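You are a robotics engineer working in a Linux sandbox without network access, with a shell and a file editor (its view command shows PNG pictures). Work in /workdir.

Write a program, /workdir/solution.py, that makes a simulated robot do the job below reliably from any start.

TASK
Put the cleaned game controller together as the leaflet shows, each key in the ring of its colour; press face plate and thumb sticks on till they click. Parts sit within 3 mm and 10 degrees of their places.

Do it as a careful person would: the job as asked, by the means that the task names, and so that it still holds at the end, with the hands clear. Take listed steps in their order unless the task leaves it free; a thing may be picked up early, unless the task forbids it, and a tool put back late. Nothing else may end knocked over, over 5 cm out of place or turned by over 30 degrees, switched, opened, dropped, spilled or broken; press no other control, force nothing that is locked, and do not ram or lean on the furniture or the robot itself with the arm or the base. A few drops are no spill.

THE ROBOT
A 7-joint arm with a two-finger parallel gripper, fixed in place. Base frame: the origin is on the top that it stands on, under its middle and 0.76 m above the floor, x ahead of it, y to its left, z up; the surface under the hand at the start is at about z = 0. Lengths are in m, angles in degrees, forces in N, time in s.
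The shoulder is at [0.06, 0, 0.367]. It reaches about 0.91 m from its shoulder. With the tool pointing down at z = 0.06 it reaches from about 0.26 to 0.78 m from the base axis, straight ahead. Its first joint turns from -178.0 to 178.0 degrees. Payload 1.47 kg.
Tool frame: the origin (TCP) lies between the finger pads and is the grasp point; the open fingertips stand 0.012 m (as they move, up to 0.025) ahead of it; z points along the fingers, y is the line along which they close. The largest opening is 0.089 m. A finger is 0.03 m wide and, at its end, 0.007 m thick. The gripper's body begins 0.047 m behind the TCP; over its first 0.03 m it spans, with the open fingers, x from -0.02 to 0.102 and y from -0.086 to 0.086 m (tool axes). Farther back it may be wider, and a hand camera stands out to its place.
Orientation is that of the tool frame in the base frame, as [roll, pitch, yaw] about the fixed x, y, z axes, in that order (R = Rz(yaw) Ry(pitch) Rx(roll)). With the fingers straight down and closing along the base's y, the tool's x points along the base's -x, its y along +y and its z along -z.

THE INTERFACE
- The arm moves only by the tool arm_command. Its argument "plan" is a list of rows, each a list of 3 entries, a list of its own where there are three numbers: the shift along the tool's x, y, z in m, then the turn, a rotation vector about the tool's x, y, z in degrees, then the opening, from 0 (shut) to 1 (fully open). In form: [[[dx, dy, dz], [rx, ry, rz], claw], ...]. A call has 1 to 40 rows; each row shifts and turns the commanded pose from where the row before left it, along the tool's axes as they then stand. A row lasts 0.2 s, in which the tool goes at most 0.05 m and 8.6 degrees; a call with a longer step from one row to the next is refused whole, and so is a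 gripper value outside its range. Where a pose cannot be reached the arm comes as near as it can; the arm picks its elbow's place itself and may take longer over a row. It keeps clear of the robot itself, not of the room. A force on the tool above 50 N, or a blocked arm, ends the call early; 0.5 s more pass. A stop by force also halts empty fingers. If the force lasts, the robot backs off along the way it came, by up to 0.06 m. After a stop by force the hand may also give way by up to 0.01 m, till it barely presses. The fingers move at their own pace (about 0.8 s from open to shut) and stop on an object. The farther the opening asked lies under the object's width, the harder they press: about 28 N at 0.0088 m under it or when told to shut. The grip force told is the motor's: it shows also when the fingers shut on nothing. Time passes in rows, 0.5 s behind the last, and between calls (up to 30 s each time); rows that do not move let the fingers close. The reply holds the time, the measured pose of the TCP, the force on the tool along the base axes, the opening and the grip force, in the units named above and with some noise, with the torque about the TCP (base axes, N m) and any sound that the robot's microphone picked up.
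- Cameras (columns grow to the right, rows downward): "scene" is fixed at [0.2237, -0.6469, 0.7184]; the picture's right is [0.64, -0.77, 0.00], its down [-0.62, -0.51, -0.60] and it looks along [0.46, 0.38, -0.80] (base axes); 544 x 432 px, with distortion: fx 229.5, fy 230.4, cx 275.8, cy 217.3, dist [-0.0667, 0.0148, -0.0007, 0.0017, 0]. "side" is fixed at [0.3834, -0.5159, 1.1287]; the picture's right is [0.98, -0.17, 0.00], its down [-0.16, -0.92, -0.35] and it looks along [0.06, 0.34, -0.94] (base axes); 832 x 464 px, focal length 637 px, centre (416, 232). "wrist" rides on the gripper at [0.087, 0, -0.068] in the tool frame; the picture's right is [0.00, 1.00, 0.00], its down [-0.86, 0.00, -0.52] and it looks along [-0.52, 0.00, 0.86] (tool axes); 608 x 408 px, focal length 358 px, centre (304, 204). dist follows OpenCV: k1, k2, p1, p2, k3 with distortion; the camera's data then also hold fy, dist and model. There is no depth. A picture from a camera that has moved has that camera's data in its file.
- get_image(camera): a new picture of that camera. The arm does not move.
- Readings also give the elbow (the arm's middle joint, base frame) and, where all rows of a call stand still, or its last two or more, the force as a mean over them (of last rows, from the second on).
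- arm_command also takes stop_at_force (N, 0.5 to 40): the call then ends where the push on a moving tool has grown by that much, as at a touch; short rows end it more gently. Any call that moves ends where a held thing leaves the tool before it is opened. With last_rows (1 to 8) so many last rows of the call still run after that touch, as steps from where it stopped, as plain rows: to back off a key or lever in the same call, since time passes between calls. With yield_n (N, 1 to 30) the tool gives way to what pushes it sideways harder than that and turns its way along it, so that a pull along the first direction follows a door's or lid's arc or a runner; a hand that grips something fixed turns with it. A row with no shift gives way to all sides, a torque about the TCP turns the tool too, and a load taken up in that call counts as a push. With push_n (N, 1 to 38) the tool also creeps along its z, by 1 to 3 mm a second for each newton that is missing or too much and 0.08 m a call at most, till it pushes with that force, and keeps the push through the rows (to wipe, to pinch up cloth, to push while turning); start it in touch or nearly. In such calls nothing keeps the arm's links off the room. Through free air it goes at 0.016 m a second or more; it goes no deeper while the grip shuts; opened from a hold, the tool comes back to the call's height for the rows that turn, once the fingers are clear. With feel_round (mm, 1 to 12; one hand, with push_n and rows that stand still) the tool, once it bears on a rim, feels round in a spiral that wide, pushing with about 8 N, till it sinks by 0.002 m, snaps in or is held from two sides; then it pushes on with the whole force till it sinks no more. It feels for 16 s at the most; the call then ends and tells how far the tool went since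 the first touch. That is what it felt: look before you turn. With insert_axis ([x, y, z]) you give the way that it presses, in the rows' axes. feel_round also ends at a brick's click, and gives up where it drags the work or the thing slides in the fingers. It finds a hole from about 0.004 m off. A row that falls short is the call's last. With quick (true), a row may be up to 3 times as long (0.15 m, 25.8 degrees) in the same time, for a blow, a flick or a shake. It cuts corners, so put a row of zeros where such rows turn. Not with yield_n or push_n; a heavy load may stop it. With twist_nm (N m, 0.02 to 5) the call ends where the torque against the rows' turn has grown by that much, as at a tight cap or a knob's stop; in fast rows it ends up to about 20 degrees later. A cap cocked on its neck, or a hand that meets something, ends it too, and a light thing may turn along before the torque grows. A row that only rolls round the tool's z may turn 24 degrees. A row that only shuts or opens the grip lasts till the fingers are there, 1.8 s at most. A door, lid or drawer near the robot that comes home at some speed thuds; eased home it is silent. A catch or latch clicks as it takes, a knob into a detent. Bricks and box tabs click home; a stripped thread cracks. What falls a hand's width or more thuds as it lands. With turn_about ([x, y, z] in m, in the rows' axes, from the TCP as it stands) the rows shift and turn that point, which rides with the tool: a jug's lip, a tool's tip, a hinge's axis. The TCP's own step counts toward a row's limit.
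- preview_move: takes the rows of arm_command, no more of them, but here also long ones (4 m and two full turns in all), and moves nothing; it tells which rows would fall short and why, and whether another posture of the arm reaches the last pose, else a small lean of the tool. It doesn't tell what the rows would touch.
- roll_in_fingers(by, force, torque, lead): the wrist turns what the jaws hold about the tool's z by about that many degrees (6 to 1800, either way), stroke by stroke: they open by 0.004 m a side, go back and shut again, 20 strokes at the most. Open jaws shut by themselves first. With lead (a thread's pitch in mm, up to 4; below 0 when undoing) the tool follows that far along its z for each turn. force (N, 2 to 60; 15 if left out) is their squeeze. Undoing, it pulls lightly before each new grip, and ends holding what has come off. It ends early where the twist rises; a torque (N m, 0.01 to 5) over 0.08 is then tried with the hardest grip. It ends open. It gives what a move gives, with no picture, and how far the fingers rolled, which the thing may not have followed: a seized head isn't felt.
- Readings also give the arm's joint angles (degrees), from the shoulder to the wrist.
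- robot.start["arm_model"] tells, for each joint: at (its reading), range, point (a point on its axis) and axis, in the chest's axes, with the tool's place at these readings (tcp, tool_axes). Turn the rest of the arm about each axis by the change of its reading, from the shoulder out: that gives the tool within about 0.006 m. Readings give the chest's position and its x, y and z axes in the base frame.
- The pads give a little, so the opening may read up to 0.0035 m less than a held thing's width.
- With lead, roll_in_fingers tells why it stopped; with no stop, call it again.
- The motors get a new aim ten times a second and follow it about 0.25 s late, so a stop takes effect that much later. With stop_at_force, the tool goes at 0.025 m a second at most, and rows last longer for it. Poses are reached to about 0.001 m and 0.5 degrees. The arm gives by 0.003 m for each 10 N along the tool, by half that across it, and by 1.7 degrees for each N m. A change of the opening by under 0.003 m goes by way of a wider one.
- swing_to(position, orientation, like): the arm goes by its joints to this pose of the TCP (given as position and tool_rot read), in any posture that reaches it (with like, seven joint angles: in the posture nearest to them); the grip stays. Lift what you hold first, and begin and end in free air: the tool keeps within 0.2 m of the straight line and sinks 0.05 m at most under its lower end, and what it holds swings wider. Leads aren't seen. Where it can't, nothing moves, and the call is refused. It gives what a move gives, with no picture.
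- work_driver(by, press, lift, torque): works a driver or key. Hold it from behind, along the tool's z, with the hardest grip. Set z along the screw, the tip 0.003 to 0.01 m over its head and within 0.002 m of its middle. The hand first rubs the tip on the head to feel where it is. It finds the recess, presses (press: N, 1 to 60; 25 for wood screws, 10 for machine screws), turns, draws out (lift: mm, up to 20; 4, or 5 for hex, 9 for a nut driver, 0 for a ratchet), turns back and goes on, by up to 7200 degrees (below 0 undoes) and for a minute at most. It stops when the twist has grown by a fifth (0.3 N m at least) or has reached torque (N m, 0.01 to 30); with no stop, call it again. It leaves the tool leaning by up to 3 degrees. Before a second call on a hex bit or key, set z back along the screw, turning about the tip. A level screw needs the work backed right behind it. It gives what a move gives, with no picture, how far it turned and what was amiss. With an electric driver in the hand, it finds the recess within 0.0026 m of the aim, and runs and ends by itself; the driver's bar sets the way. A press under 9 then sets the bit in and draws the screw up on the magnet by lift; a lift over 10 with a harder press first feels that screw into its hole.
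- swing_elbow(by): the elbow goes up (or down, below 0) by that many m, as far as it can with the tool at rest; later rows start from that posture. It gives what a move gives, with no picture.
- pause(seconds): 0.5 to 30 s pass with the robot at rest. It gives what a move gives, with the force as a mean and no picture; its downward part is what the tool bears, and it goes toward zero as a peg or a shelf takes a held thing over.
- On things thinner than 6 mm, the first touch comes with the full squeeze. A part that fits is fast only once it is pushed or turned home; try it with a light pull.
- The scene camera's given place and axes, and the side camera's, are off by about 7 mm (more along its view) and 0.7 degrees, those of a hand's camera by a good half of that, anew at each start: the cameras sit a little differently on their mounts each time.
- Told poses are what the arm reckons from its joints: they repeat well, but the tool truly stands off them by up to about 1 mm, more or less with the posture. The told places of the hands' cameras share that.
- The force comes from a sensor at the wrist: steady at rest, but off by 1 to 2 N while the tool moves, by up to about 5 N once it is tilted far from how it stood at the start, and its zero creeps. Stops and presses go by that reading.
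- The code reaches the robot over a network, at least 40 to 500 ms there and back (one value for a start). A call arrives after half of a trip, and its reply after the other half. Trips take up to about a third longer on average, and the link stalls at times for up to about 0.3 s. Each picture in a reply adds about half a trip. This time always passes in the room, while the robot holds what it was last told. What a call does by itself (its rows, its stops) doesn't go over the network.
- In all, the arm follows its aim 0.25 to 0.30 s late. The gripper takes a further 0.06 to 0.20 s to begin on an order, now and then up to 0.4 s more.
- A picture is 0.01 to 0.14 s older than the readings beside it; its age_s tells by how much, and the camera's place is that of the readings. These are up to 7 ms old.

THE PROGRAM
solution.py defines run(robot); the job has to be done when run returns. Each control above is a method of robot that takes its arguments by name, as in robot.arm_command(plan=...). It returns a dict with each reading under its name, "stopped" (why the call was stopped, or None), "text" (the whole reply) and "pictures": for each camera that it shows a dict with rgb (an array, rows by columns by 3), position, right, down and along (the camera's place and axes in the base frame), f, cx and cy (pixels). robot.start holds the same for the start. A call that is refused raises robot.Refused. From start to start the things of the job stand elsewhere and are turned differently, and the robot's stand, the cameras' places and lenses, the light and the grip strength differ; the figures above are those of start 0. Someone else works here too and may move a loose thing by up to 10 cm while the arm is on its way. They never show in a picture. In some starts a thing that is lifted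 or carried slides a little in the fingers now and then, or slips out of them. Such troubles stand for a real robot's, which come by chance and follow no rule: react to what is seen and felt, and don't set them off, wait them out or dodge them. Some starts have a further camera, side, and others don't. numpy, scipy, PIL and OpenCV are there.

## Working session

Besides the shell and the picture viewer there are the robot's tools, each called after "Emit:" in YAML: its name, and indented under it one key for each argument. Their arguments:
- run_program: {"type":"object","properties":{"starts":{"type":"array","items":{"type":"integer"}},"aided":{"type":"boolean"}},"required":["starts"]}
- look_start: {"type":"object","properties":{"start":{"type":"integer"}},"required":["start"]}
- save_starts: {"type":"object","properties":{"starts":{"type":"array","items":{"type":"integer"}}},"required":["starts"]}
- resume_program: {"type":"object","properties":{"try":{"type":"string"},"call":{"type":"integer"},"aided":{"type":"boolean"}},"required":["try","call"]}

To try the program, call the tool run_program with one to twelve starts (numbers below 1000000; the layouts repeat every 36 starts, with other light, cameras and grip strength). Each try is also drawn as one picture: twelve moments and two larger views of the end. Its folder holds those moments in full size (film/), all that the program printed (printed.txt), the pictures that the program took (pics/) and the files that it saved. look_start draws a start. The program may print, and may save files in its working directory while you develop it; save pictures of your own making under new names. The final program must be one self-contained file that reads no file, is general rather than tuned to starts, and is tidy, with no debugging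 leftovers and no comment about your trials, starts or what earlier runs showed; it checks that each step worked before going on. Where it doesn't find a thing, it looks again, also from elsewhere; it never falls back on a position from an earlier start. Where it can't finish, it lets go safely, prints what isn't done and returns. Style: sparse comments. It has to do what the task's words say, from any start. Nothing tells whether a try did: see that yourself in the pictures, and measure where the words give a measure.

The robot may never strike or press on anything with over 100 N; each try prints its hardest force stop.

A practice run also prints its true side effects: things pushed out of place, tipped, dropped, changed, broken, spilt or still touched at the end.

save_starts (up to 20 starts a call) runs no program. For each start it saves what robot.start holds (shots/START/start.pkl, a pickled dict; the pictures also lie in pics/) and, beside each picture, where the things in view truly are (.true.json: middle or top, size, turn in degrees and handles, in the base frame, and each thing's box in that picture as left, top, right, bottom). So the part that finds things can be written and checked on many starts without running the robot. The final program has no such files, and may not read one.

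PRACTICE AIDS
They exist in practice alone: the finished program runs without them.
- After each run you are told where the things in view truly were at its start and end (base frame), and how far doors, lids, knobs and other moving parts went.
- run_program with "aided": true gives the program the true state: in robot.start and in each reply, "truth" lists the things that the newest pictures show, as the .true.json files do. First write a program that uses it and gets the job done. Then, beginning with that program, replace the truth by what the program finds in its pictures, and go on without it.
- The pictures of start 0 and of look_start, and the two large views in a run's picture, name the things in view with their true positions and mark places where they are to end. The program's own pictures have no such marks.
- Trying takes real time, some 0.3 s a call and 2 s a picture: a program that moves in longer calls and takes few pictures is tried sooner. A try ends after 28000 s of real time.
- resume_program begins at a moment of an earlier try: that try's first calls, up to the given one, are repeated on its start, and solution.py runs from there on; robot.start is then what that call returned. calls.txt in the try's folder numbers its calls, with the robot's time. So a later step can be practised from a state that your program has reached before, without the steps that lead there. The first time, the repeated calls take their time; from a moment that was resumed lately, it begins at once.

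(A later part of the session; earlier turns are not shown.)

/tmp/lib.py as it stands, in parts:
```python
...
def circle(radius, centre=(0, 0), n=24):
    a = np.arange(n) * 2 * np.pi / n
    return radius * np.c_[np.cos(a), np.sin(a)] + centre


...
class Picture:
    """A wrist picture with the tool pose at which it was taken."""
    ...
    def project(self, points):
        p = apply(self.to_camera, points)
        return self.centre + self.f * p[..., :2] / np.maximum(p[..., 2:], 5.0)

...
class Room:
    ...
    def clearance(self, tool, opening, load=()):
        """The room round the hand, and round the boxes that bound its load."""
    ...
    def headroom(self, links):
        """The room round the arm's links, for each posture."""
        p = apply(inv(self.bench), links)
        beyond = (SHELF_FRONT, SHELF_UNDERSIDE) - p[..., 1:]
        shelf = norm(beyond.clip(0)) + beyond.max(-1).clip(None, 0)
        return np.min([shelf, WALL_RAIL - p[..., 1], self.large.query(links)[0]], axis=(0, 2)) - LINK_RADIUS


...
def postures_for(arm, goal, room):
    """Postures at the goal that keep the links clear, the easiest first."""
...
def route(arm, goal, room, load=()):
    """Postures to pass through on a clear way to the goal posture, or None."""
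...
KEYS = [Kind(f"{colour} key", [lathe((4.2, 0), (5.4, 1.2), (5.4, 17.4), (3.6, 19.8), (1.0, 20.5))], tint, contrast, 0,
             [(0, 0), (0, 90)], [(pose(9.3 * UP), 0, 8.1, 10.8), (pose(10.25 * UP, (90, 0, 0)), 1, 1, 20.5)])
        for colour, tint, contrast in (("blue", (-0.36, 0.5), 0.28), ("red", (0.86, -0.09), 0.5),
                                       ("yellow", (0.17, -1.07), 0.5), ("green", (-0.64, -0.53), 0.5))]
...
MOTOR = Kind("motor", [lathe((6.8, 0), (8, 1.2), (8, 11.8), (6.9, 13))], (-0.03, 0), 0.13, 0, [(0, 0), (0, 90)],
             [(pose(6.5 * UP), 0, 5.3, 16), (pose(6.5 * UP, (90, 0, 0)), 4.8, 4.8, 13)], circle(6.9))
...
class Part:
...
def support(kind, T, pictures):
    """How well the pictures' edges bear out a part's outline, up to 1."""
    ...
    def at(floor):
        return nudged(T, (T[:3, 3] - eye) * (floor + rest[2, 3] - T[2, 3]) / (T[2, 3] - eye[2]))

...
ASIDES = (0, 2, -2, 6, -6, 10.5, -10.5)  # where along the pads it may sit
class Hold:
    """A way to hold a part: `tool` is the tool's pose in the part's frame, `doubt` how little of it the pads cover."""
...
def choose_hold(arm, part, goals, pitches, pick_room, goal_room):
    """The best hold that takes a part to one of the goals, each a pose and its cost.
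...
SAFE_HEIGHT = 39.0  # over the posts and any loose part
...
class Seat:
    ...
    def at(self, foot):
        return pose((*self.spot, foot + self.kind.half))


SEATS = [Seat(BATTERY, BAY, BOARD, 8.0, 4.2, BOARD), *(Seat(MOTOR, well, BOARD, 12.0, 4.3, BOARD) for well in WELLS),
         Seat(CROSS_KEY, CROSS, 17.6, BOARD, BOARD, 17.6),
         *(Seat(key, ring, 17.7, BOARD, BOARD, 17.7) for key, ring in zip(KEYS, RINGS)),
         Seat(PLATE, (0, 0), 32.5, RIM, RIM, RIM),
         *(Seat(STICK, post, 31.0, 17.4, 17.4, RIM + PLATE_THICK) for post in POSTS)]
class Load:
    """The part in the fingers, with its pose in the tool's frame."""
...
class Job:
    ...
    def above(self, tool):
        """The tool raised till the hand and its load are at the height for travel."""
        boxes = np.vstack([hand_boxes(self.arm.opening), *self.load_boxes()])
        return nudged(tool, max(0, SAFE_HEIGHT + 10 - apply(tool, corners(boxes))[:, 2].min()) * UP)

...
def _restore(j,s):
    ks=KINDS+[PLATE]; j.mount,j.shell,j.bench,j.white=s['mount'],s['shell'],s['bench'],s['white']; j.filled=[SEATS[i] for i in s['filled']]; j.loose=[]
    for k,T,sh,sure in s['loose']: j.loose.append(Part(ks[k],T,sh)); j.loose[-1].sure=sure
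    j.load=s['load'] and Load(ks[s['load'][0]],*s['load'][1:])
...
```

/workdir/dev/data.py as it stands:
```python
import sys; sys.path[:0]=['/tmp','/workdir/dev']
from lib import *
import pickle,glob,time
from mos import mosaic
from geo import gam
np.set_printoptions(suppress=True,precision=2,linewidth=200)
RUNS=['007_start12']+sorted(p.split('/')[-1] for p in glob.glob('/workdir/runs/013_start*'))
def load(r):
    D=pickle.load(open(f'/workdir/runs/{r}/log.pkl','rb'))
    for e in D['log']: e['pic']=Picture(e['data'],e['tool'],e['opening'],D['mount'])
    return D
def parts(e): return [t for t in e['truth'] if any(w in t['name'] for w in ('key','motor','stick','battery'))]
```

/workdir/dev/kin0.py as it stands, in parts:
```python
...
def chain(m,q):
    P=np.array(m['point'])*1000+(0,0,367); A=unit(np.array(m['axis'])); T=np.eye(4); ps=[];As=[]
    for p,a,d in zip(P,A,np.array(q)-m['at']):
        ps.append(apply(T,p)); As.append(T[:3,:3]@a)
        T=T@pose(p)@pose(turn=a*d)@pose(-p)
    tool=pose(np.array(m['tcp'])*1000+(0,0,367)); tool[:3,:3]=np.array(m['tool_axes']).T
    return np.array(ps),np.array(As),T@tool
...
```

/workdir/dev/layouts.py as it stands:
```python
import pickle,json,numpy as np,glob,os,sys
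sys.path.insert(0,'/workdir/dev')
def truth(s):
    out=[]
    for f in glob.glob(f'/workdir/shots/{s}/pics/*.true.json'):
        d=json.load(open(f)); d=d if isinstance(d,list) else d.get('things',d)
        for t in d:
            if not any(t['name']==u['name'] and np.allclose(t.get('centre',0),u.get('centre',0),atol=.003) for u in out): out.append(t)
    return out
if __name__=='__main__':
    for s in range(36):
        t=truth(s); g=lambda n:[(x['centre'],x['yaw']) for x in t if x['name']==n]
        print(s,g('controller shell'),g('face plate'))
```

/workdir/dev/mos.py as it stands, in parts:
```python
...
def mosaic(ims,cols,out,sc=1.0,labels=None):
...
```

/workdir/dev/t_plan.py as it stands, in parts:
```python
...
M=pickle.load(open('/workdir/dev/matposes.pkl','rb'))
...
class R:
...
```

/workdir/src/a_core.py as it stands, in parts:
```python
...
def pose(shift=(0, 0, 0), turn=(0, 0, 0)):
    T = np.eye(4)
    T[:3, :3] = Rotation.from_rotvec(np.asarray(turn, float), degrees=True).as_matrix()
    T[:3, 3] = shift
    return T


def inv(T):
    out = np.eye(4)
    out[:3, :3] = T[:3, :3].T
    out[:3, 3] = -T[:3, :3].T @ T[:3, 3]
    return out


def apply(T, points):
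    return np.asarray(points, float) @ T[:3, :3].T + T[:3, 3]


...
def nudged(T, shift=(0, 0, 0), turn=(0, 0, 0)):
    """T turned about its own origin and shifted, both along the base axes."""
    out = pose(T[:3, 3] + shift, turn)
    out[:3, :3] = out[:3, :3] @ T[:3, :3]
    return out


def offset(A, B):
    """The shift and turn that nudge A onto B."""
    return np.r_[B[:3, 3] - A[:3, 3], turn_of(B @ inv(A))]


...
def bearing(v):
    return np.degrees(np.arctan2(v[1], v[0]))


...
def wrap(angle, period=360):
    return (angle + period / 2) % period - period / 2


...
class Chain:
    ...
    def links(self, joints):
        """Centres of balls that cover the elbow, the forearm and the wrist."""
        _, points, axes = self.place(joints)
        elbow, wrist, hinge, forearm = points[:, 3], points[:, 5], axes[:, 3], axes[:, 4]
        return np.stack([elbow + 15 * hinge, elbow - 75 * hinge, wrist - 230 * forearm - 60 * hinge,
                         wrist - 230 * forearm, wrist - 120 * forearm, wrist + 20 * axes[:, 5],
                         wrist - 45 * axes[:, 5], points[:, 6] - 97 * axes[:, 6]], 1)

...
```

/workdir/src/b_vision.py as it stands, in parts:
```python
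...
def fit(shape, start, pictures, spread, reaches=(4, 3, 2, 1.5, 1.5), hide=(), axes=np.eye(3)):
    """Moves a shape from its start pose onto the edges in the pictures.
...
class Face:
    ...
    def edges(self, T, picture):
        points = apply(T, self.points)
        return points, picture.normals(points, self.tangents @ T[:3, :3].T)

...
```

```bash
cd /workdir && sed -n '/found cross/,/sits cross/p' runs/020_start10/notes.txt; echo; sed -n '/found cross/,/sits cross/p' runs/020_start2/notes.txt | tail -12;  echo == 14; grep -B6 -A8 TROUBLE runs/020_start14/notes.txt; echo == 28;  sed -n '/found blue/,$p' runs/020_start28/notes.txt; cat dev/t_hold.py dev/t_plan.py dev/mos.py
```

```text
 214 p28 found cross key [234.5 68.3 10.8] 0.05 0.60
 214 p28 hold [-5.8 0.0 28.7] -16.00 25 8.39
 234 p29 hover [-2.7 0.6 -0.4] 0.63 0.58
 240 p29 gripped 25.70 [ 0.8 -0.9 -0.4]
 248 p30 shell [-0.2 0.1 -0.1 0.0] 0.89
 248 p30 in hand [-1.3 0.9 1.2] 0.72
 252 p30 down [1.2 0.3] 17.38 14.10
 255 p30 circled [1.0 0.4] 17.25
 259 p30 circled [-0.2 -0.2] 17.18
 261 p31 shell [-0.8 0.6 -0.0 0.4] 0.88
 261 p31 in hand [-1.9 1.2 0.2] 0.88
 261 p31 TROUBLE the cross key has slid in the fingers
 281 p33 found cross key [ -1.0 -68.7  8.4] 0.07 0.54
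 281 p33 hold [ 0.0 0.0 22.7] 0.00 25 4.39
 288 p34 hover [ 0.3 -0.8 0.3] 0.71 0.66
 294 p34 gripped 25.70 [-0.3 -0.5 -0.5]
 301 p35 shell [-0.9 0.5 -0.2 0.4] 0.94
 301 p35 in hand [-2.0 -0.5 0.4] 0.21
 301 p35 TROUBLE the cross key has slid in the fingers
 321 p37 found cross key [ 0.3 -68.5  8.8] 0.18 0.58
 321 p37 hold [ 0.0 0.0 22.7] 0.00 25 4.39
 328 p38 hover [-0.2 -0.4 0.1] 0.82 0.65
 334 p38 gripped 25.70 [ 0.3 -0.0 -1.0]
 337 p39 shell [-0.8 0.8 -0.4 0.4] 0.93
 337 p39 in hand [-0.2 -0.5 -0.7] 0.73
 343 p39 down [-0.2 -0.5] 11.63 14.10
 349 p40 shell [-0.8 0.9 0.0 0.6] 0.91
 349 p40 sits cross key [ 0.2 -0.8 -0.1] 0.76 0.55

 279 p34 hold [-5.8 0.0 28.7] -16.00 25 8.39
 287 p35 hover [-0.8 -0.0 -0.3] 0.66 0.54
 291 p35 TROUBLE the fingers met something beside the cross key
 307 p37 found cross key [230.0 105.3  8.9] 0.05 0.57
 307 p37 hold [-5.8 0.0 28.7] -16.00 25 8.39
 315 p38 hover [ 0.7 -0.3 -0.2] 0.74 0.56
 321 p38 gripped 25.60 [-0.0 0.1 -0.7]
 327 p39 shell [-0.3 -0.4 -0.1 -0.1] 0.92
 327 p39 in hand [ 0.3 -0.5 0.1] 0.89
 332 p39 down [-0.2 0.2] 11.47 14.10
 339 p40 shell [-0.3 -0.2 0.1 -0.1] 0.93
 339 p40 sits cross key [ 0.7 -0.1 -0.1] 0.66 0.48
== 14
 537 p59 shell [ 0.5 -0.6 -0.2 0.4] 0.91
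 537 p59 sits yellow key [-0.6 -0.5 0.1] 0.56 0.45
 543 p61 found green key [ 325.5 -167.2  4.2] 0.03 0.84
 543 p61 hold [10.5 0.0 23.2] 0.00 10.80 10.04
 561 p62 hover [0.4 0.6 0.0] 0.90 0.83
 566 p62 gripped 10.70 [-0.0 -0.2 -0.5]
 572 p62 TROUBLE the held thing left the tool; the commanded pose is now the measured one
 590 p65 found green key [109.4  0.9 10.1] 0.03 0.66
 590 p65 hold [-10.5  0.0 23.2] 0.00 10.80 10.04
 612 p66 hover [-0.8 0.0 0.0] 0.59 0.67
 617 p66 gripped 10.70 [ 0.4 -0.1 -0.7]
 622 p67 shell [ 0.2 -1.0 -0.1 0.5] 0.73
 622 p67 in hand [ 0.1 -0.1 2.1] 0.81
 627 p67 down [0.2 0.3] 11.79 14.20
 633 p68 shell [ 0.2 -0.9 0.2 0.1] 0.76
--
 636 p69 found face plate [-182.1  0.0  5.4] 0.19 0.86
 636 p69 hold [ 0.0 13.5 18.3] 0.00 58.20 5.16
 643 p70 hover [ 0.2 -0.0 -0.1] 0.87 0.86
 648 p70 gripped 58.70 [ 0.5 0.2 -0.9]
 652 p71 shell [ 0.3 -0.6 -0.0 -0.1] 0.49
 652 p71 in hand [-0.1 1.1 -2.6] 0.38
 652 p71 TROUBLE the face plate has slid in the fingers
 667 p72 plate [-129.9 128.3  5.6  0.0  -0.1  -0.0] 0.84
 667 p72 found face plate [-182.6  -0.7  5.6] 0.08 0.84
 667 p72 hold [ 0.0 13.5 18.3] 0.00 58.20 5.16
 672 p73 hover [ 0.3 -0.3 0.0] 0.62 0.79
 677 p73 gripped 58.70 [-0.4 0.1 -0.5]
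 681 p74 shell [ 0.3 -0.4 0.1 0.1] 0.60
 681 p74 in hand [-0.4 0.7 0.2] 0.91
 688 p74 down [0.2 0.2] 18.51 24.50
== 28
 344 p40 found blue key [ 187.1 -102.6  10.6] 0.01 0.65
 344 p40 hold [-0.0 0.0 22.2] 0.00 10.80 7.41
 362 p41 hover [-0.3 -0.1 -0.0] 0.80 0.67
 368 p41 gripped 10.80 [ 0.5 0.3 -1.0]
 373 p42 shell [ 0.4 0.6 -0.0 -0.5] 0.93
 373 p42 in hand [-0.3 -0.2 1.8] 0.83
 378 p42 down [ 0.3 -0.3] 12.55 14.20
 385 p43 shell [ 0.5 0.6 -0.2 -0.6] 0.94
 385 p43 sits blue key [ 0.1 0.4 -0.0] 0.78 0.59
 396 p45 found red key [116.2 197.9  4.8] 0.03 0.79
 396 p45 hold [-10.8  0.0 26.2] -16.00 10.80 16.76
 405 p46 hover [ 0.3 -0.1 -0.0] 0.47 0.02
 405 p46 TROUBLE the red key is no longer where it was seen
 510 p57 TROUBLE no red key is in sight
 612 p68 TROUBLE no red key is in sight
 710 p79 TROUBLE no red key is in sight
 810 p90 TROUBLE no red key is in sight
 909 p101 TROUBLE no red key is in sight
from data import *
from t_plan import R,M
np.set_printoptions(suppress=True,precision=1,linewidth=200)
j=Job(R(0)); j.bench=j.shell=M[0]
for seat in SEATS:
    k=seat.kind; t=time.time()
    part=Part(k,j.bench@pose((-182,0,0) if k is PLATE else (220,0,0),(0,0,0 if k is PLATE else 90))@k.rests[0],1); j.loose=[part]
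    plan=choose_hold(j.arm,part,[(j.shell@seat.at(seat.release),0)],(0,),j.room(part),j.room())
    if plan:
        h,s,g=plan; T=inv(j.shell)@g@h.tool
        print(k.name,'u,z',inv(h.tool)[:3,3],'doubt %.1f'%h.doubt,'heading %.0f'%heading_of(T),'tip z %.1f'%(T[2,3]-tip_reach(h.width)),'clear %.1f'%j.room().clearance(g@h.tool,h.width+5),'t %.1f'%(time.time()-t))
    else: print(k.name,None,time.time()-t)
    j.seated.append(Part(k,j.shell@seat.at(seat.home),1))
import sys; sys.path[:0]=['/tmp','/workdir/dev']
from lib import *
import pickle,time
M=pickle.load(open('/workdir/dev/matposes.pkl','rb'))
np.set_printoptions(suppress=True,precision=0,linewidth=200)
class R:
    class Refused(Exception): pass
    def __init__(s,n): s.start=pickle.load(open(f'/workdir/shots/{n}/start.pkl','rb')); s.n=0; s.mx=np.zeros(7)
    def swing_to(s,position,orientation,like):
        s.n+=1; s.mx=np.maximum(s.mx,np.abs(like)); return {'position':position,'tool_rot':orientation,'joint angles':like,'width':0.0888,'stopped':None}
for s in [] if __name__!="__main__" else map(int,sys.argv[1:]) if sys.argv[1:] else range(36):
    r=R(s); j=Job(r); j.picture=lambda:None; j.bench=j.shell=M[s]; t=time.time(); out=[]
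    todo=[((0,0,0),280,None,20)]+[((0,0,18),d,azimuth(M[s])+h,tl) for h,d,tl in [(70, 230, OVERHEAD), (80, 160, 0), (150, 160, 0), (190, 170, 25), (230, 160, 0), (300, 160, 0)]]
    todo+=[((*xy,0),300,None,OVERHEAD) for xy in ((-140,10),(20,-170),(240,-170),(190,40))]+[((*xy,0),150,None,25) for xy in ((-182,0),(260,80),(350,-100),(0,-250),(116,192),(-200,-80))]
    for p,d,h,tl in todo:
        n=r.n
        try: j.look(apply(M[s],p),d,h,tl); out.append('%d/%d'%(r.n-n,np.degrees(np.arctan2(j.arm.tool[2,0],-j.arm.tool[2,2]))+.5))
        except Trouble as e: out.append(str(e))
    print(s,' '.join(out),round(time.time()-t,1),r.mx)
import cv2,numpy as np,sys
def mosaic(ims,cols,out,sc=1.0,labels=None):
    ims=[cv2.resize(i,None,fx=sc,fy=sc,interpolation=cv2.INTER_AREA if sc<1 else cv2.INTER_CUBIC) for i in ims]
    H=max(i.shape[0] for i in ims);W=max(i.shape[1] for i in ims)
    o=np.zeros((H*((len(ims)+cols-1)//cols),W*cols,3),np.uint8)
    for k,i in enumerate(ims):
        if i.ndim==2: i=cv2.cvtColor(i,cv2.COLOR_GRAY2BGR)
        i=i.copy()
        cv2.putText(i,str(labels[k] if labels else k),(3,14),0,0.5,(0,0,255),1)
        o[k//cols*H:k//cols*H+i.shape[0],k%cols*W:k%cols*W+i.shape[1]]=i
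    cv2.imwrite(out,o)
if __name__=='__main__':
    cols=int(sys.argv[1]);sc=float(sys.argv[2]);fs=sys.argv[3:]
    mosaic([cv2.imread(f) for f in fs],cols,'/tmp/m.png',sc,[f.split('/')[-1][:-4] for f in fs])
```

```bash
cd /workdir && cat > dev/lg.py <<'E'
import sys; sys.path[:0]=['/tmp','/workdir/dev']
import os; os.environ['OMP_NUM_THREADS']=os.environ['OPENBLAS_NUM_THREADS']='1'
from lib import *
import lib,pickle,time,glob
from mos import mosaic
from t_plan import R
np.set_printoptions(suppress=True,precision=1,linewidth=200)
lib.note=lambda *a: print(*a)
_c={}
def log(run):
    if run not in _c: _c[run]=pickle.load(open(f'/workdir/runs/{run}/log.pkl','rb'))
    return _c[run]
def load(run,i):
    e=log(run)[i]; j=Job(R(int(run.split('start')[1])%36)); lib._restore(j,e['state'])
    j.arm.tool,j.arm.opening,j.arm.joints,j.arm.asked=e['tool'],e['opening'],e['joints'],e['state']['asked']
    return j,pic(run,i,j.mount)
def pic(run,i,mount):
    e=log(run)[i]; return Picture(dict(e['data'],rgb=cv2.imdecode(e['png'],1)),e['tool'],e['opening'],mount)
def bgr(p,g=1.0): return np.uint8(255*(p.rgb[...,::-1]/255)**g).copy()
def crop(p,at,r=60,sc=4,marks=(),g=0.6):
    c=p.project(np.array(at,float)); A=np.array([[sc,0,sc*(r-c[0])],[0,sc,sc*(r-c[1])]],float)
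    im=cv2.warpAffine(bgr(p,g),A,(2*r*sc,2*r*sc),flags=cv2.INTER_CUBIC)
    for pts,col in marks:
        for q in p.project(pts)@A[:,:2].T+A[:,2]: cv2.circle(im,tuple(np.int32(np.round(q))),1,col,-1)
    return im
if __name__=='__main__':
    # lg.py cols scale run:i,i run:i
    ims,ls=[],[]
    for a in sys.argv[3:]:
        run,ii=a.split(':')
        for i in map(int,ii.split(',')):
            ims.append(np.uint8(255*(cv2.imdecode(log(run)[i]['png'],1)[...,::-1]/255)**0.7)); ls.append(f'{run} p{i}')
    mosaic(ims,int(sys.argv[1]),'/tmp/m.png',float(sys.argv[2]),ls)
E
python dev/lg.py 3 0.8 020_start10:29,30,31,35 020_start2:32,35 020_start14:71 020_start28:46 020_start12:37
```

```text
(no output)
```

View /tmp/m.png

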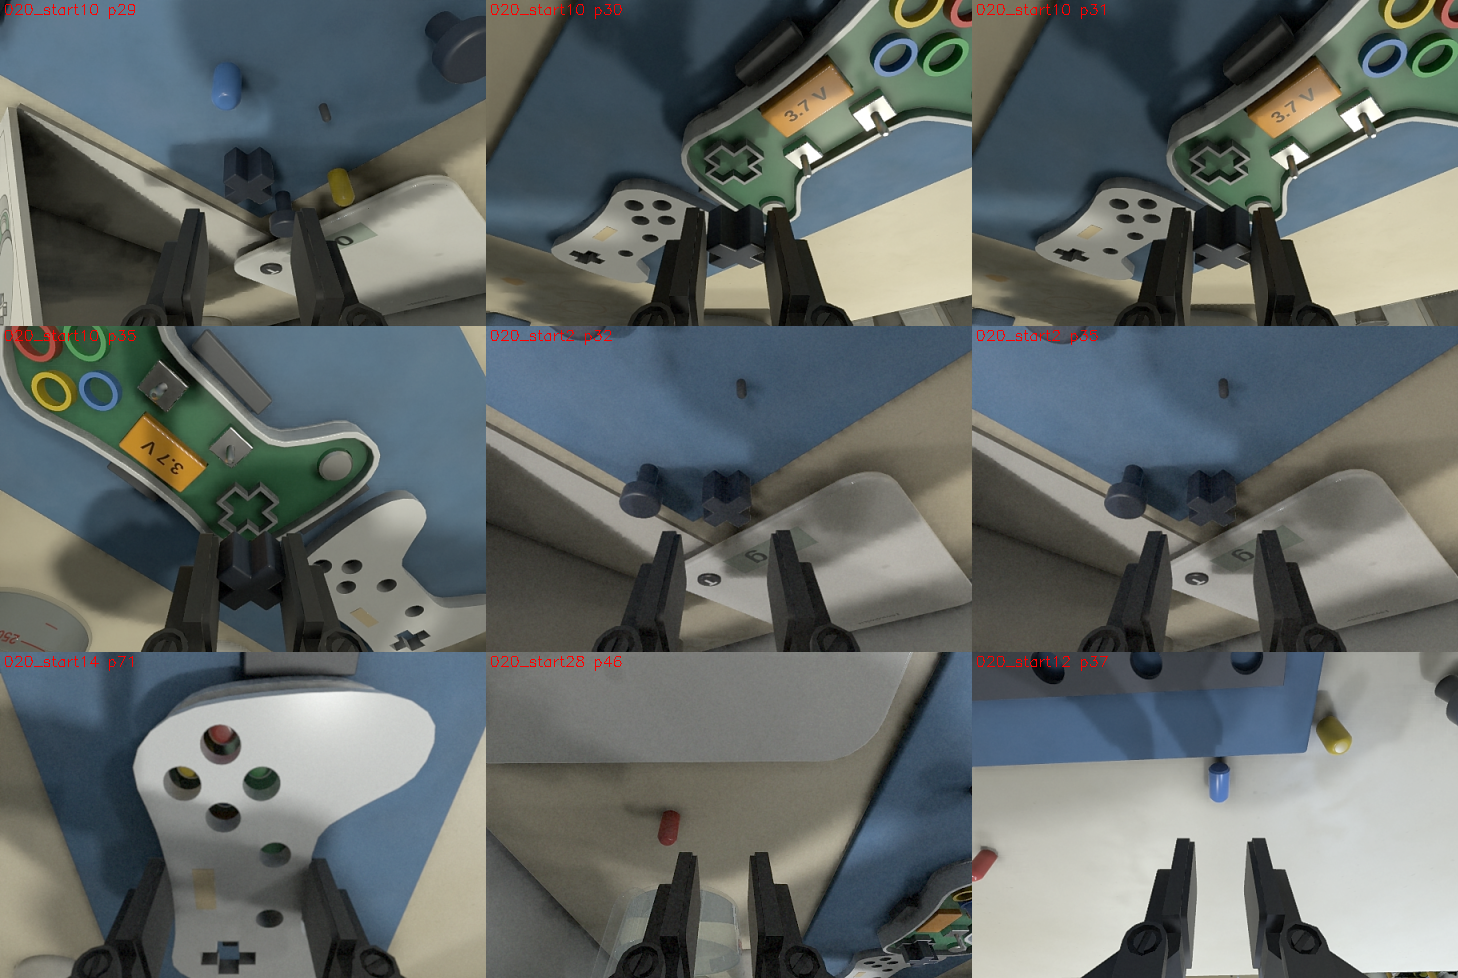

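```bash
cd /workdir && cat > /tmp/t.py <<'E'
import sys; sys.path[:0]=['/workdir/dev']
from lg import *
j,p=load('020_start10',51)
part=[q for q in j.loose if q.kind is KEYS[1]][0]
print(inv(j.bench)@part.pose)
room=j.room(part); kind=part.kind
stage=j.stage(kind,part)
for pitch in (-115,-65,-60,-55,-45,-30,30,45,55,60,65,115,120,125,135):
  for aside in ASIDES:
    for deep in np.arange(-3.,13):
        h=Hold(kind.grips[0],pitch,aside,deep)
        if h.doubt>100: continue
        best=[]
        for like in kind.likes:
            T=part.pose@like@h.tool
            tilt, roll = np.degrees(np.arctan2(T[2, 0], -T[2, 2])), 60 * abs(T[2, 1])
            if roll<8 and -37<tilt<67: best.append((room.clearance(T,20.8),tilt,roll))
        if not best: continue
        G=stage@kind.rests[0]@h.tool
        g=(room.clearance(G,15.8),np.degrees(np.arctan2(G[2, 0], -G[2, 2])))
        if max(best)[0]>0 and g[0]>0: print(pitch,aside,deep,round(h.doubt,1),np.array(max(best)),np.array(g))
E
python /tmp/t.py | head -70
```

```text
Traceback (most recent call last):
  File "/tmp/t.py", line 4, in <module>
    part=[q for q in j.loose if q.kind is KEYS[1]][0]
         ~~~~~~~~~~~~~~~~~~~~~~~~~~~~~~~~~~~~~~~~~^^^
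IndexError: list index out of range
```

```bash
cd /workdir && sed -i "s/020_start10',51/020_start10',52/" /tmp/t.py && python /tmp/t.py | head -70
```

```text
[[  0.    0.    1.    0. ]
 [ -0.9   0.5   0.  -68. ]
 [ -0.5  -0.9   0.    5.4]
 [  0.    0.    0.    1. ]]
```

```bash
cd /workdir && cat > /tmp/t.py <<'E'
import sys; sys.path[:0]=['/workdir/dev']
from lg import *
ims=[]
for run,i in (('020_start10',30),('020_start10',31),('020_start10',35),('020_start10',39),('020_start2',39),('019_start0',30)):
    j,p=load(run,i); k=j.load.kind; T=j.arm.tool@j.load.held
    seen,share=fit(k,T,[p],(0.7,0.1,0.4,0.1,2,0.1),(6,4,3,2,1.5,1.5),(),j.arm.tool[:3,:3])
    print(offset(j.load.held,inv(j.arm.tool)@seen),share,support(k,seen,[p]))
    ims.append(crop(p,T[:3,3],60,4,[(k.edges(T,p)[0],(0,255,0)),(k.edges(seen,p)[0],(0,0,255))],0.45))
mosaic(ims,3,'/tmp/m.png')
E
python /tmp/t.py
```

```text
[-1.3  0.2  0.9  0.   1.2 -0. ] 0.7244897959183674 0.7448998188257887
[-0.6  0.1  0.3 -0.  -1.  -0. ] 0.8775510204081632 0.7667580027928879
[-2.  -0.  -0.5  0.   0.4 -0. ] 0.20809248554913296 0.03402860375900803
[-0.2  0.  -0.5 -0.  -0.7  0. ] 0.7257142857142858 0.5560348248758963
[ 0.3 -0.  -0.5  0.   0.1  0. ] 0.8907103825136612 0.7880756063587424
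[ 0.4  0.  -0.3 -0.   1.6 -0. ] 0.8855421686746988 0.7505970504482816
```

View /tmp/m.png

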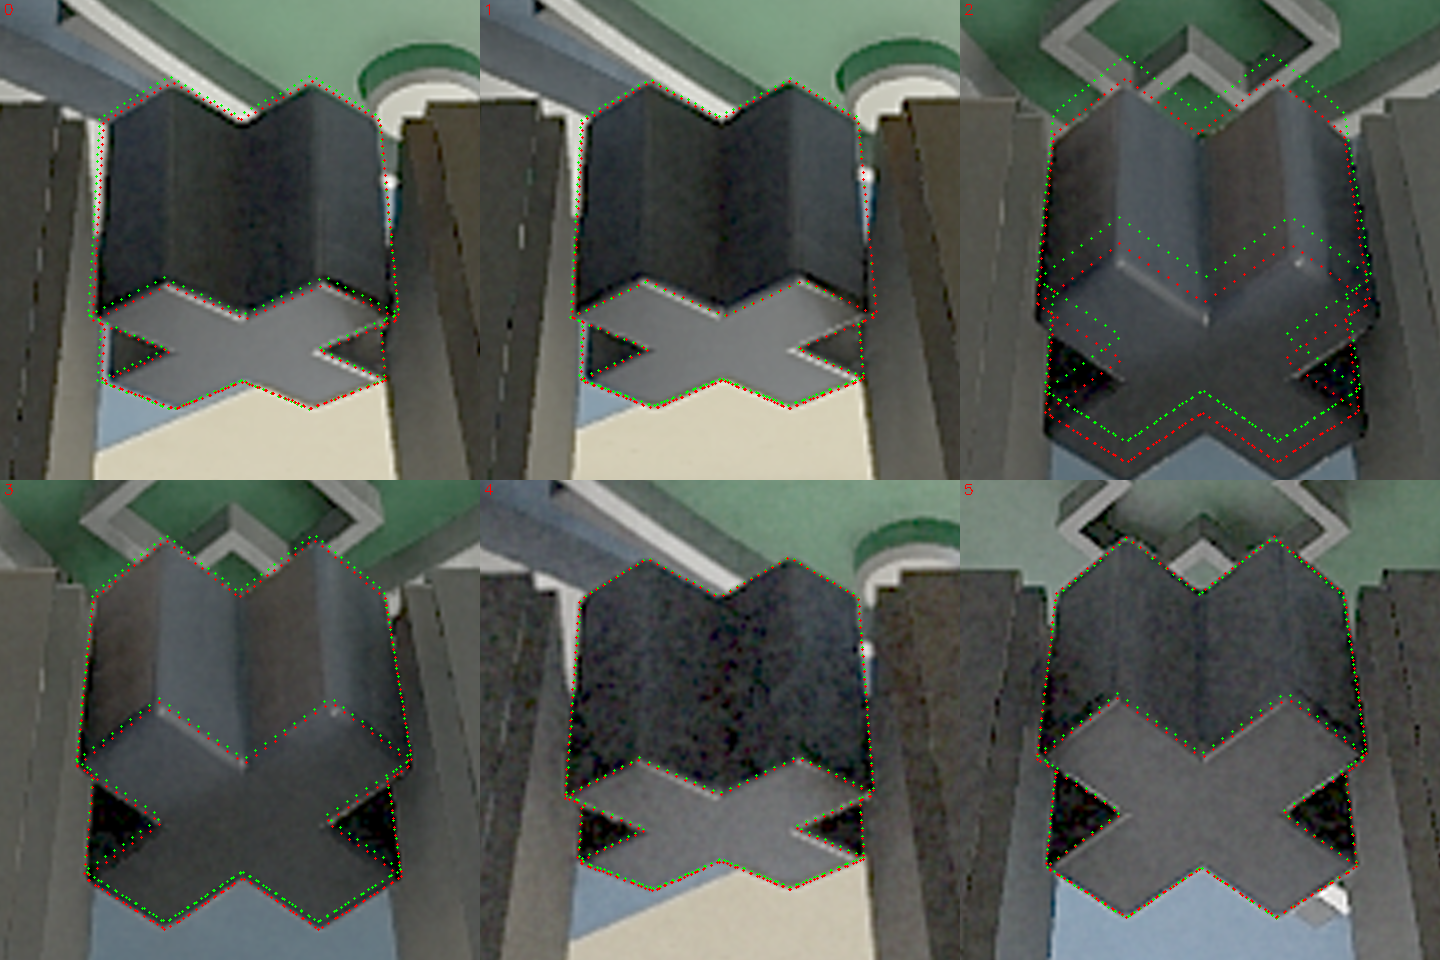

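```bash
cd /workdir && cat > /tmp/t.py <<'E'
import sys; sys.path[:0]=['/workdir/dev']
from lg import *
ims=[]
for run,i,r,sc in (('020_start10',35,80,4),('020_start14',71,160,2),('020_start14',74,160,2)):
    j,p=load(run,i); k=j.load.kind; T=j.arm.tool@j.load.held
    best=[]
    for x,z,a in itertools.product((-6,-3,0,3,6),(-3,0,3),(-8,0,8)):
        S=j.arm.tool@nudged(j.load.held,(x,0,z),(0,a,0))
        seen,share=fit(k,S,[p],(3,0.1,3,0.1,8,0.1),(6,4,3,2,1.5,1.5),(),j.arm.tool[:3,:3])
        best.append((share,seen))
    best.sort(key=lambda b:-b[0])
    for share,seen in best[:9:4]: print(offset(j.load.held,inv(j.arm.tool)@seen),share,support(k,seen,[p]))
    seen=best[0][1]
    ims.append(crop(p,T[:3,3],r,sc,[(k.edges(T,p)[0],(0,255,0)),(k.edges(seen,p)[0],(0,0,255))],0.6))
mosaic(ims,3,'/tmp/m.png',0.8)
E
python /tmp/t.py; grep -B5 -A6 "left the tool" runs/020_start28/notes.txt; grep -n "left the tool" runs/020_start*/calls.txt | cut -c1-300
```

```text
[ 0.8  0.  -4.7  0.   2.1 -0. ] 0.7777777777777778 0.6590137130860413
[ 0.7  0.  -4.7  0.   2.  -0. ] 0.7592592592592593 0.6602803396631035
[ 0.7  0.  -4.6  0.   1.9 -0. ] 0.7484662576687117 0.6607282954458621
[0.1 0.2 4.  0.1 0.3 0. ] 0.883495145631068 0.8557755278548147
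[0.1 0.2 4.  0.1 0.3 0. ] 0.8802588996763754 0.855926243522312
[-0.3  0.1  4.2  0.1  0.3 -0. ] 0.45980707395498394 0.7129245126636637
[-0.4  0.2  0.7  0.   0.2  0.1] 0.9115646258503401 0.8575543713475269
[-0.4  0.2  0.7  0.   0.3  0.1] 0.9115646258503401 0.8575813021464521
[ 1.   0.1 -0.6  0.   0.9 -0.1] 0.3801369863013699 0.5296598048149068
 101 p14 gripped 36.00 [-0.2 0.4 -0.5]
 128 p16 found battery [ -0.1 -68.0  5.6] 0.01 0.85
 128 p16 hold [-2.0 0.0 28.0] 0.00 35.80 10.21
 135 p17 hover [ 0.0 -0.2 0.1] 0.81 0.85
 140 p17 gripped 36.00 [ 0.6 -0.3 -0.1]
 146 p17 TROUBLE the held thing left the tool; the commanded pose is now the measured one
 166 p20 found battery [-29.4 -63.1  6.1] 0.05 0.84
 166 p20 hold [-2.0 0.0 28.0] 0.00 35.80 10.21
 175 p21 hover [-0.1 0.0 0.0] 0.88 0.89
 180 p21 gripped 36.00 [ 0.1 -0.0 -0.0]
 184 p22 shell [ 0.3 0.4 0.0 -0.1] 0.93
 184 p22 in hand [ 0.3 -0.6 4.1] 0.78
```

View /tmp/m.png

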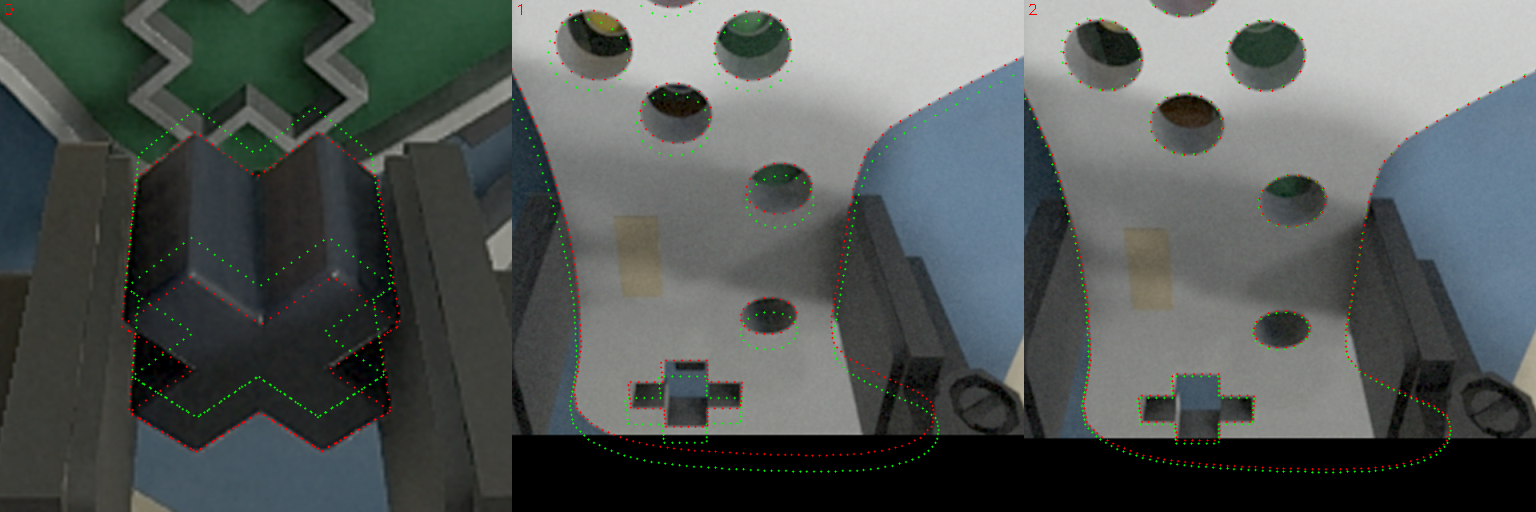

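```bash
cd /workdir && cat > /tmp/t.py <<'E'
import sys; sys.path[:0]=['/workdir/dev']
from lg import *
from t_plan import M
import json,collections
D=collections.defaultdict(dict)
for s in range(36):
    for f in glob.glob(f'shots/{s}/pics/*.true.json'):
        t=json.load(open(f)); t=t if isinstance(t,list) else t.get('things',t)
        for th in t:
            n=th.get('name'); 
            if any(w in n for w in('key','motor','stick','battery')): continue
            m=th.get('middle') or th.get('top')
            D[n][s]=np.r_[apply(inv(M[s]),np.array(m)*1000),wrap(th.get('turn',th.get('turn_deg',0))-bearing(M[s][:3,0])),np.array(th.get('size',[0,0,0]))*1000]
print(th)
for n,d in D.items():
    a=np.array(list(d.values())); print(n,len(a),a.min(0),a.max(0))
E
python /tmp/t.py; python dev/lg.py 2 1 020_start28:44,45,54,55
```

```text
Traceback (most recent call last):
  File "/tmp/t.py", line 13, in <module>
    D[n][s]=np.r_[apply(inv(M[s]),np.array(m)*1000),wrap(th.get('turn',th.get('turn_deg',0))-bearing(M[s][:3,0])),np.array(th.get('size',[0,0,0]))*1000]
                                  ~~~~~~~~~~~^~~~~
TypeError: unsupported operand type(s) for *: 'NoneType' and 'int'
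```

View /tmp/m.png

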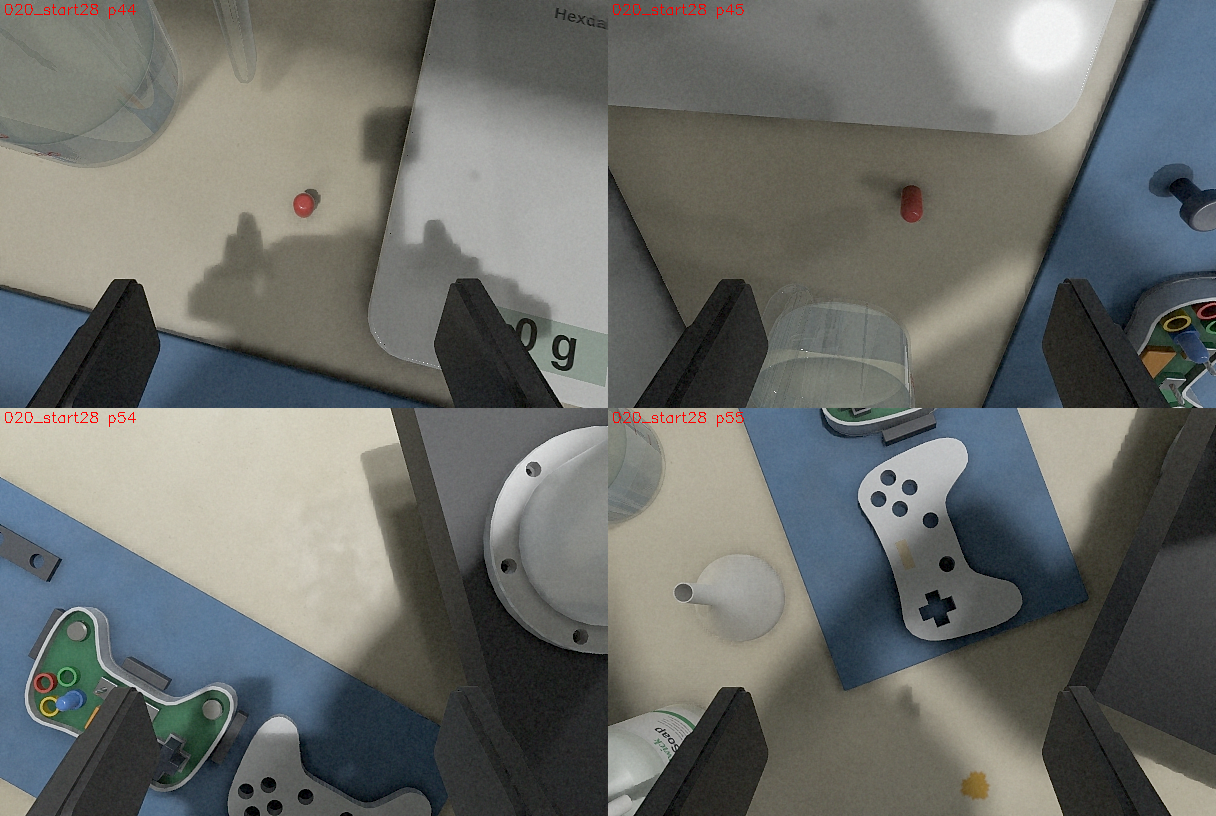

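```bash
cd /workdir && python - <<'E'
import json,glob
t=json.load(open(glob.glob('shots/24/pics/*scene.true.json')[0]))
t=t if isinstance(t,list) else t.get('things',t)
for th in t:
    if not any(w in th['name'] for w in('key','motor','stick','battery')): print(th)
E
```

```text
{'name': 'face plate', 'centre': [0.326, 0.011, 0.011], 'size': [0.159, 0.097, 0.009], 'yaw': -45.0, 'tilt': 0, 'foot_top_z': [0.006, 0.015], 'box': [177, 179, 237, 223]}
{'name': 'controller shell', 'centre': [0.455, -0.117, 0.022], 'size': [0.159, 0.097, 0.031], 'yaw': -45.0, 'tilt': 0, 'foot_top_z': [0.006, 0.037], 'box': [228, 202, 295, 255]}
{'name': 'blue work mat', 'centre': [0.46, -0.113, 0.008], 'size': [0.54, 0.22, 0.016], 'yaw': -45.0, 'tilt': 0, 'foot_top_z': [0.0, 0.016], 'box': [159, 165, 382, 321]}
{'name': 'measuring jug', 'centre': [0.622, 0.057, 0.073], 'size': [0.173, 0.12, 0.145], 'yaw': -35.0, 'tilt': 0, 'foot_top_z': [0.0, 0.145], 'handles': [[0.688, 0.011, 0.08]], 'box': [293, 123, 342, 183]}
{'name': 'kitchen scale tare button', 'centre': [0.785, -0.217, 0.019], 'handles': [[0.785, -0.217, 0.021]], 'moves': 'slides', 'axis': [0.0, 0.0, -1.0], 'now': -0.0, 'shut_open': [0.0, 0.002]}
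```

```bash
cd /workdir && sed -i "s/m=th.get('middle') or th.get('top')/m=th['centre']/; s/th.get('turn',th.get('turn_deg',0))/th.get('yaw',0)/; s/^print(th)//" /tmp/t.py && python /tmp/t.py; cat dev/t_lay.py | head -20
```

```text
face plate 21 [-221.1   -0.7    5.   -90.   159.    97.     9. ] [-160.8   26.9    5.     0.   159.    97.     9. ]
controller shell 13 [ -0.5  -0.9  16.    0.  159.   97.   31. ] [  0.5   0.2  16.    0.  159.   97.   31. ]
blue work mat 13 [ -0.2   5.9   2.    0.  540.  220.   16. ] [  0.3   6.6   2.    0.  540.  220.   16. ]
kitchen scale tare button 6 [299.6 159.8  13.   45.    0.    0.    0. ] [303.5 162.6  13.   90.    0.    0.    0. ]
measuring jug 6 [ -5.5 240.6  67.   10.  173.  120.  145. ] [ -4.5 241.6  67.   10.  173.  120.  145. ]
kitchen scale 3 [244.9 246.    3.    0.  170.  220.   18. ] [245.1 246.8   3.    0.  170.  220.   18. ]
right bench drawer 2 [ 334.7 -191.4 -133.    45.     0.     0.     0. ] [ 334.7 -190.9 -133.    45.     0.     0.     0. ]
controller leaflet 2 [494.7  61.  127.    0.  420.  193.  265. ] [495.2  61.  127.    0.  420.  193.  265. ]
orange hand weight 1 [-78.5  29.9 739.    0.  124.   43.   38. ] [-78.5  29.9 739.    0.  124.   43.   38. ]
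red work mat 1 [-112.5  114.8  717.     0.   200.   260.     6. ] [-112.5  114.8  717.     0.   200.   260.     6. ]
from data import *
from t_det import true_parts
from layouts import truth
M=pickle.load(open('/workdir/dev/matposes.pkl','rb'))
for s in range(36):
    t=[x for x in truth(s) if any(w in x['name'] for w in ('key','motor','stick','battery'))]
    if len(t)<5: continue
    B=M[s]
    print(s,np.round(B[:2,3]),round(bearing(B[:3,0])),' '.join('%s(%d,%d,%d)'%(x['name'][:2]+x['name'].split()[-1][0],*apply(inv(B),np.array(x['centre'])*1000)) for x in t))
```

```bash
cd /workdir && head -c 600 runs/020_start2/calls.txt; echo; awk '{ if ($0 ~ /25[0-9]\.[0-9]|26[0-5]\.[0-9]/) print }' runs/020_start2/calls.txt | cut -c1-200 | head -20
```

```text
1 1.8 s swing_to
2 3.2 s swing_to
3 3.3 s get_image
4 6.0 s swing_to
5 6.1 s get_image
6 9.0 s swing_to
7 9.1 s get_image
8 12.6 s swing_to
9 12.6 s get_image
10 16.1 s swing_to
11 16.2 s get_image
12 19.8 s swing_to
13 19.8 s get_image
14 22.5 s swing_to
15 22.6 s get_image
16 25.6 s swing_to
17 25.6 s get_image
18 27.9 s swing_to
19 28.0 s get_image
20 36.7 s swing_to
21 38.4 s swing_to
22 38.5 s get_image
23 45.4 s swing_to
24 46.9 s swing_to
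25 47.0 s get_image
26 52.5 s swing_to
27 52.5 s get_image
28 63.0 s swing_to
29 63.1 s get_image
30 64.8 s swing_to
31 65.0 s get_image
32 73.6 s arm
117 250.7 s swing_to
118 252.2 s swing_to
119 255.9 s swing_to
120 259.6 s swing_to
121 259.6 s get_image
122 263.3 s arm_command
123 264.8 s arm_command
```

```bash
cd /workdir && grep -B4 -A1 "missed" runs/020_start12/notes.txt; grep -B3 -A1 "no clear" runs/020_start12/notes.txt; sed -n 1,400p runs/020_start12/calls.txt | awk '$2>325 && $2<345'; cat > /tmp/t.py <<'E'
import sys; sys.path[:0]=['/workdir/dev']
from lg import *
j,p=load('020_start12',37)
print(inv(j.bench)@j.arm.tool, np.degrees(np.arctan2(j.arm.tool[2,0],-j.arm.tool[2,2])))
j,p=load('020_start12',19)
print(j.arm.joints, apply(inv(j.bench),(0,0,0)))
seat=SEATS[1]; part=Part(MOTOR,j.bench@pose((39.6,-234.3,0.5)),1)
h,s,g=choose_hold(j.arm,part,[(j.shell@seat.at(seat.release),0)],(0,),j.room(),j.room())
j.load=Load(MOTOR,16,inv(h.tool)); j.arm.opening=16;j.arm.asked=7
goal=j.above(g@h.tool); room=j.room(floor=SAFE_HEIGHT)
print(inv(j.bench)@goal, room.clearance(goal,16,j.load.boxes), room.clearance(j.arm.tool,16,j.load.boxes))
P=postures_for(j.arm,goal,room); print(P[:9:3], room.headroom(j.arm.chain.links(P[:9:3])))
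for q in P[:9:3]: print(route(j.arm,q,room,j.load.boxes))
E
python /tmp/t.py
```

```text
 314 p36 found blue key [ 226.8 -119.2  -0.1] 90.00 0.71
 314 p36 restage blue key 90.00 90.00 [ 9.6 0.0 22.3] 20.69
 332 p37 hover [-0.3 -0.2 0.0] 0.59 0.73
 339 p37 gripped 2.00 [0.2 0.7 0.2]
 339 p37 TROUBLE the fingers missed the blue key
 371 p44 found blue key [ 176.3 -177.9  -0.4] 90.01 0.77
 114 p18 hold [-0.0 0.0 26.3] 0.00 16 25.88
 129 p19 hover [ 0.1 -0.1 0.0] 0.90 0.68
 135 p19 gripped 15.90 [-0.5 0.3 -1.3]
 146 p19 TROUBLE no clear way for the hand
 166 p21 found motor [ 0.5 -67.7  6.9] 0.04 0.65
140 330.1 s arm_command
141 332.0 s swing_to
142 332.3 s get_image
143 336.9 s arm_command
144 338.7 s arm_command
145 340.4 s arm_command
146 342.6 s arm_command
147 344.3 s swing_to
[[   0.     1.    -0.   226.6]
 [   1.    -0.    -0.2 -125.3]
 [  -0.2    0.    -1.    70.7]
 [   0.     0.     0.     1. ]] -10.0
[-58.8   4.    4.2 171.2  -3.6   4.8  39.7] [-254.7 -239.6   -6. ]
[[ -0.7  -0.7   0.  -62.3]
 [ -0.7   0.7  -0.  -30.4]
 [  0.   -0.   -1.   75.8]
 [  0.    0.    0.    1. ]] 10.000000000000007 2.602753971598851
[[ -43.6   23.1   61.4  156.   120.6  -23.6   72.8]
 [  49.5   23.1  -61.4  156.  -120.6  -23.6  -67.2]] [90.1 32.7]
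[array([-53.6,  -3. ,   0.1, 172. ,  -0. ,  11. ,  37.2]), array([-43.6,  23.1,  61.4, 156. , 120.6, -23.6,  72.8])]
[array([-53.6,  -3. ,   0.1, 172. ,  -0. ,  11. ,  37.2]), array([  49.5,   23.1,  -61.4,  156. , -120.6,  -23.6,  -67.2])]
```

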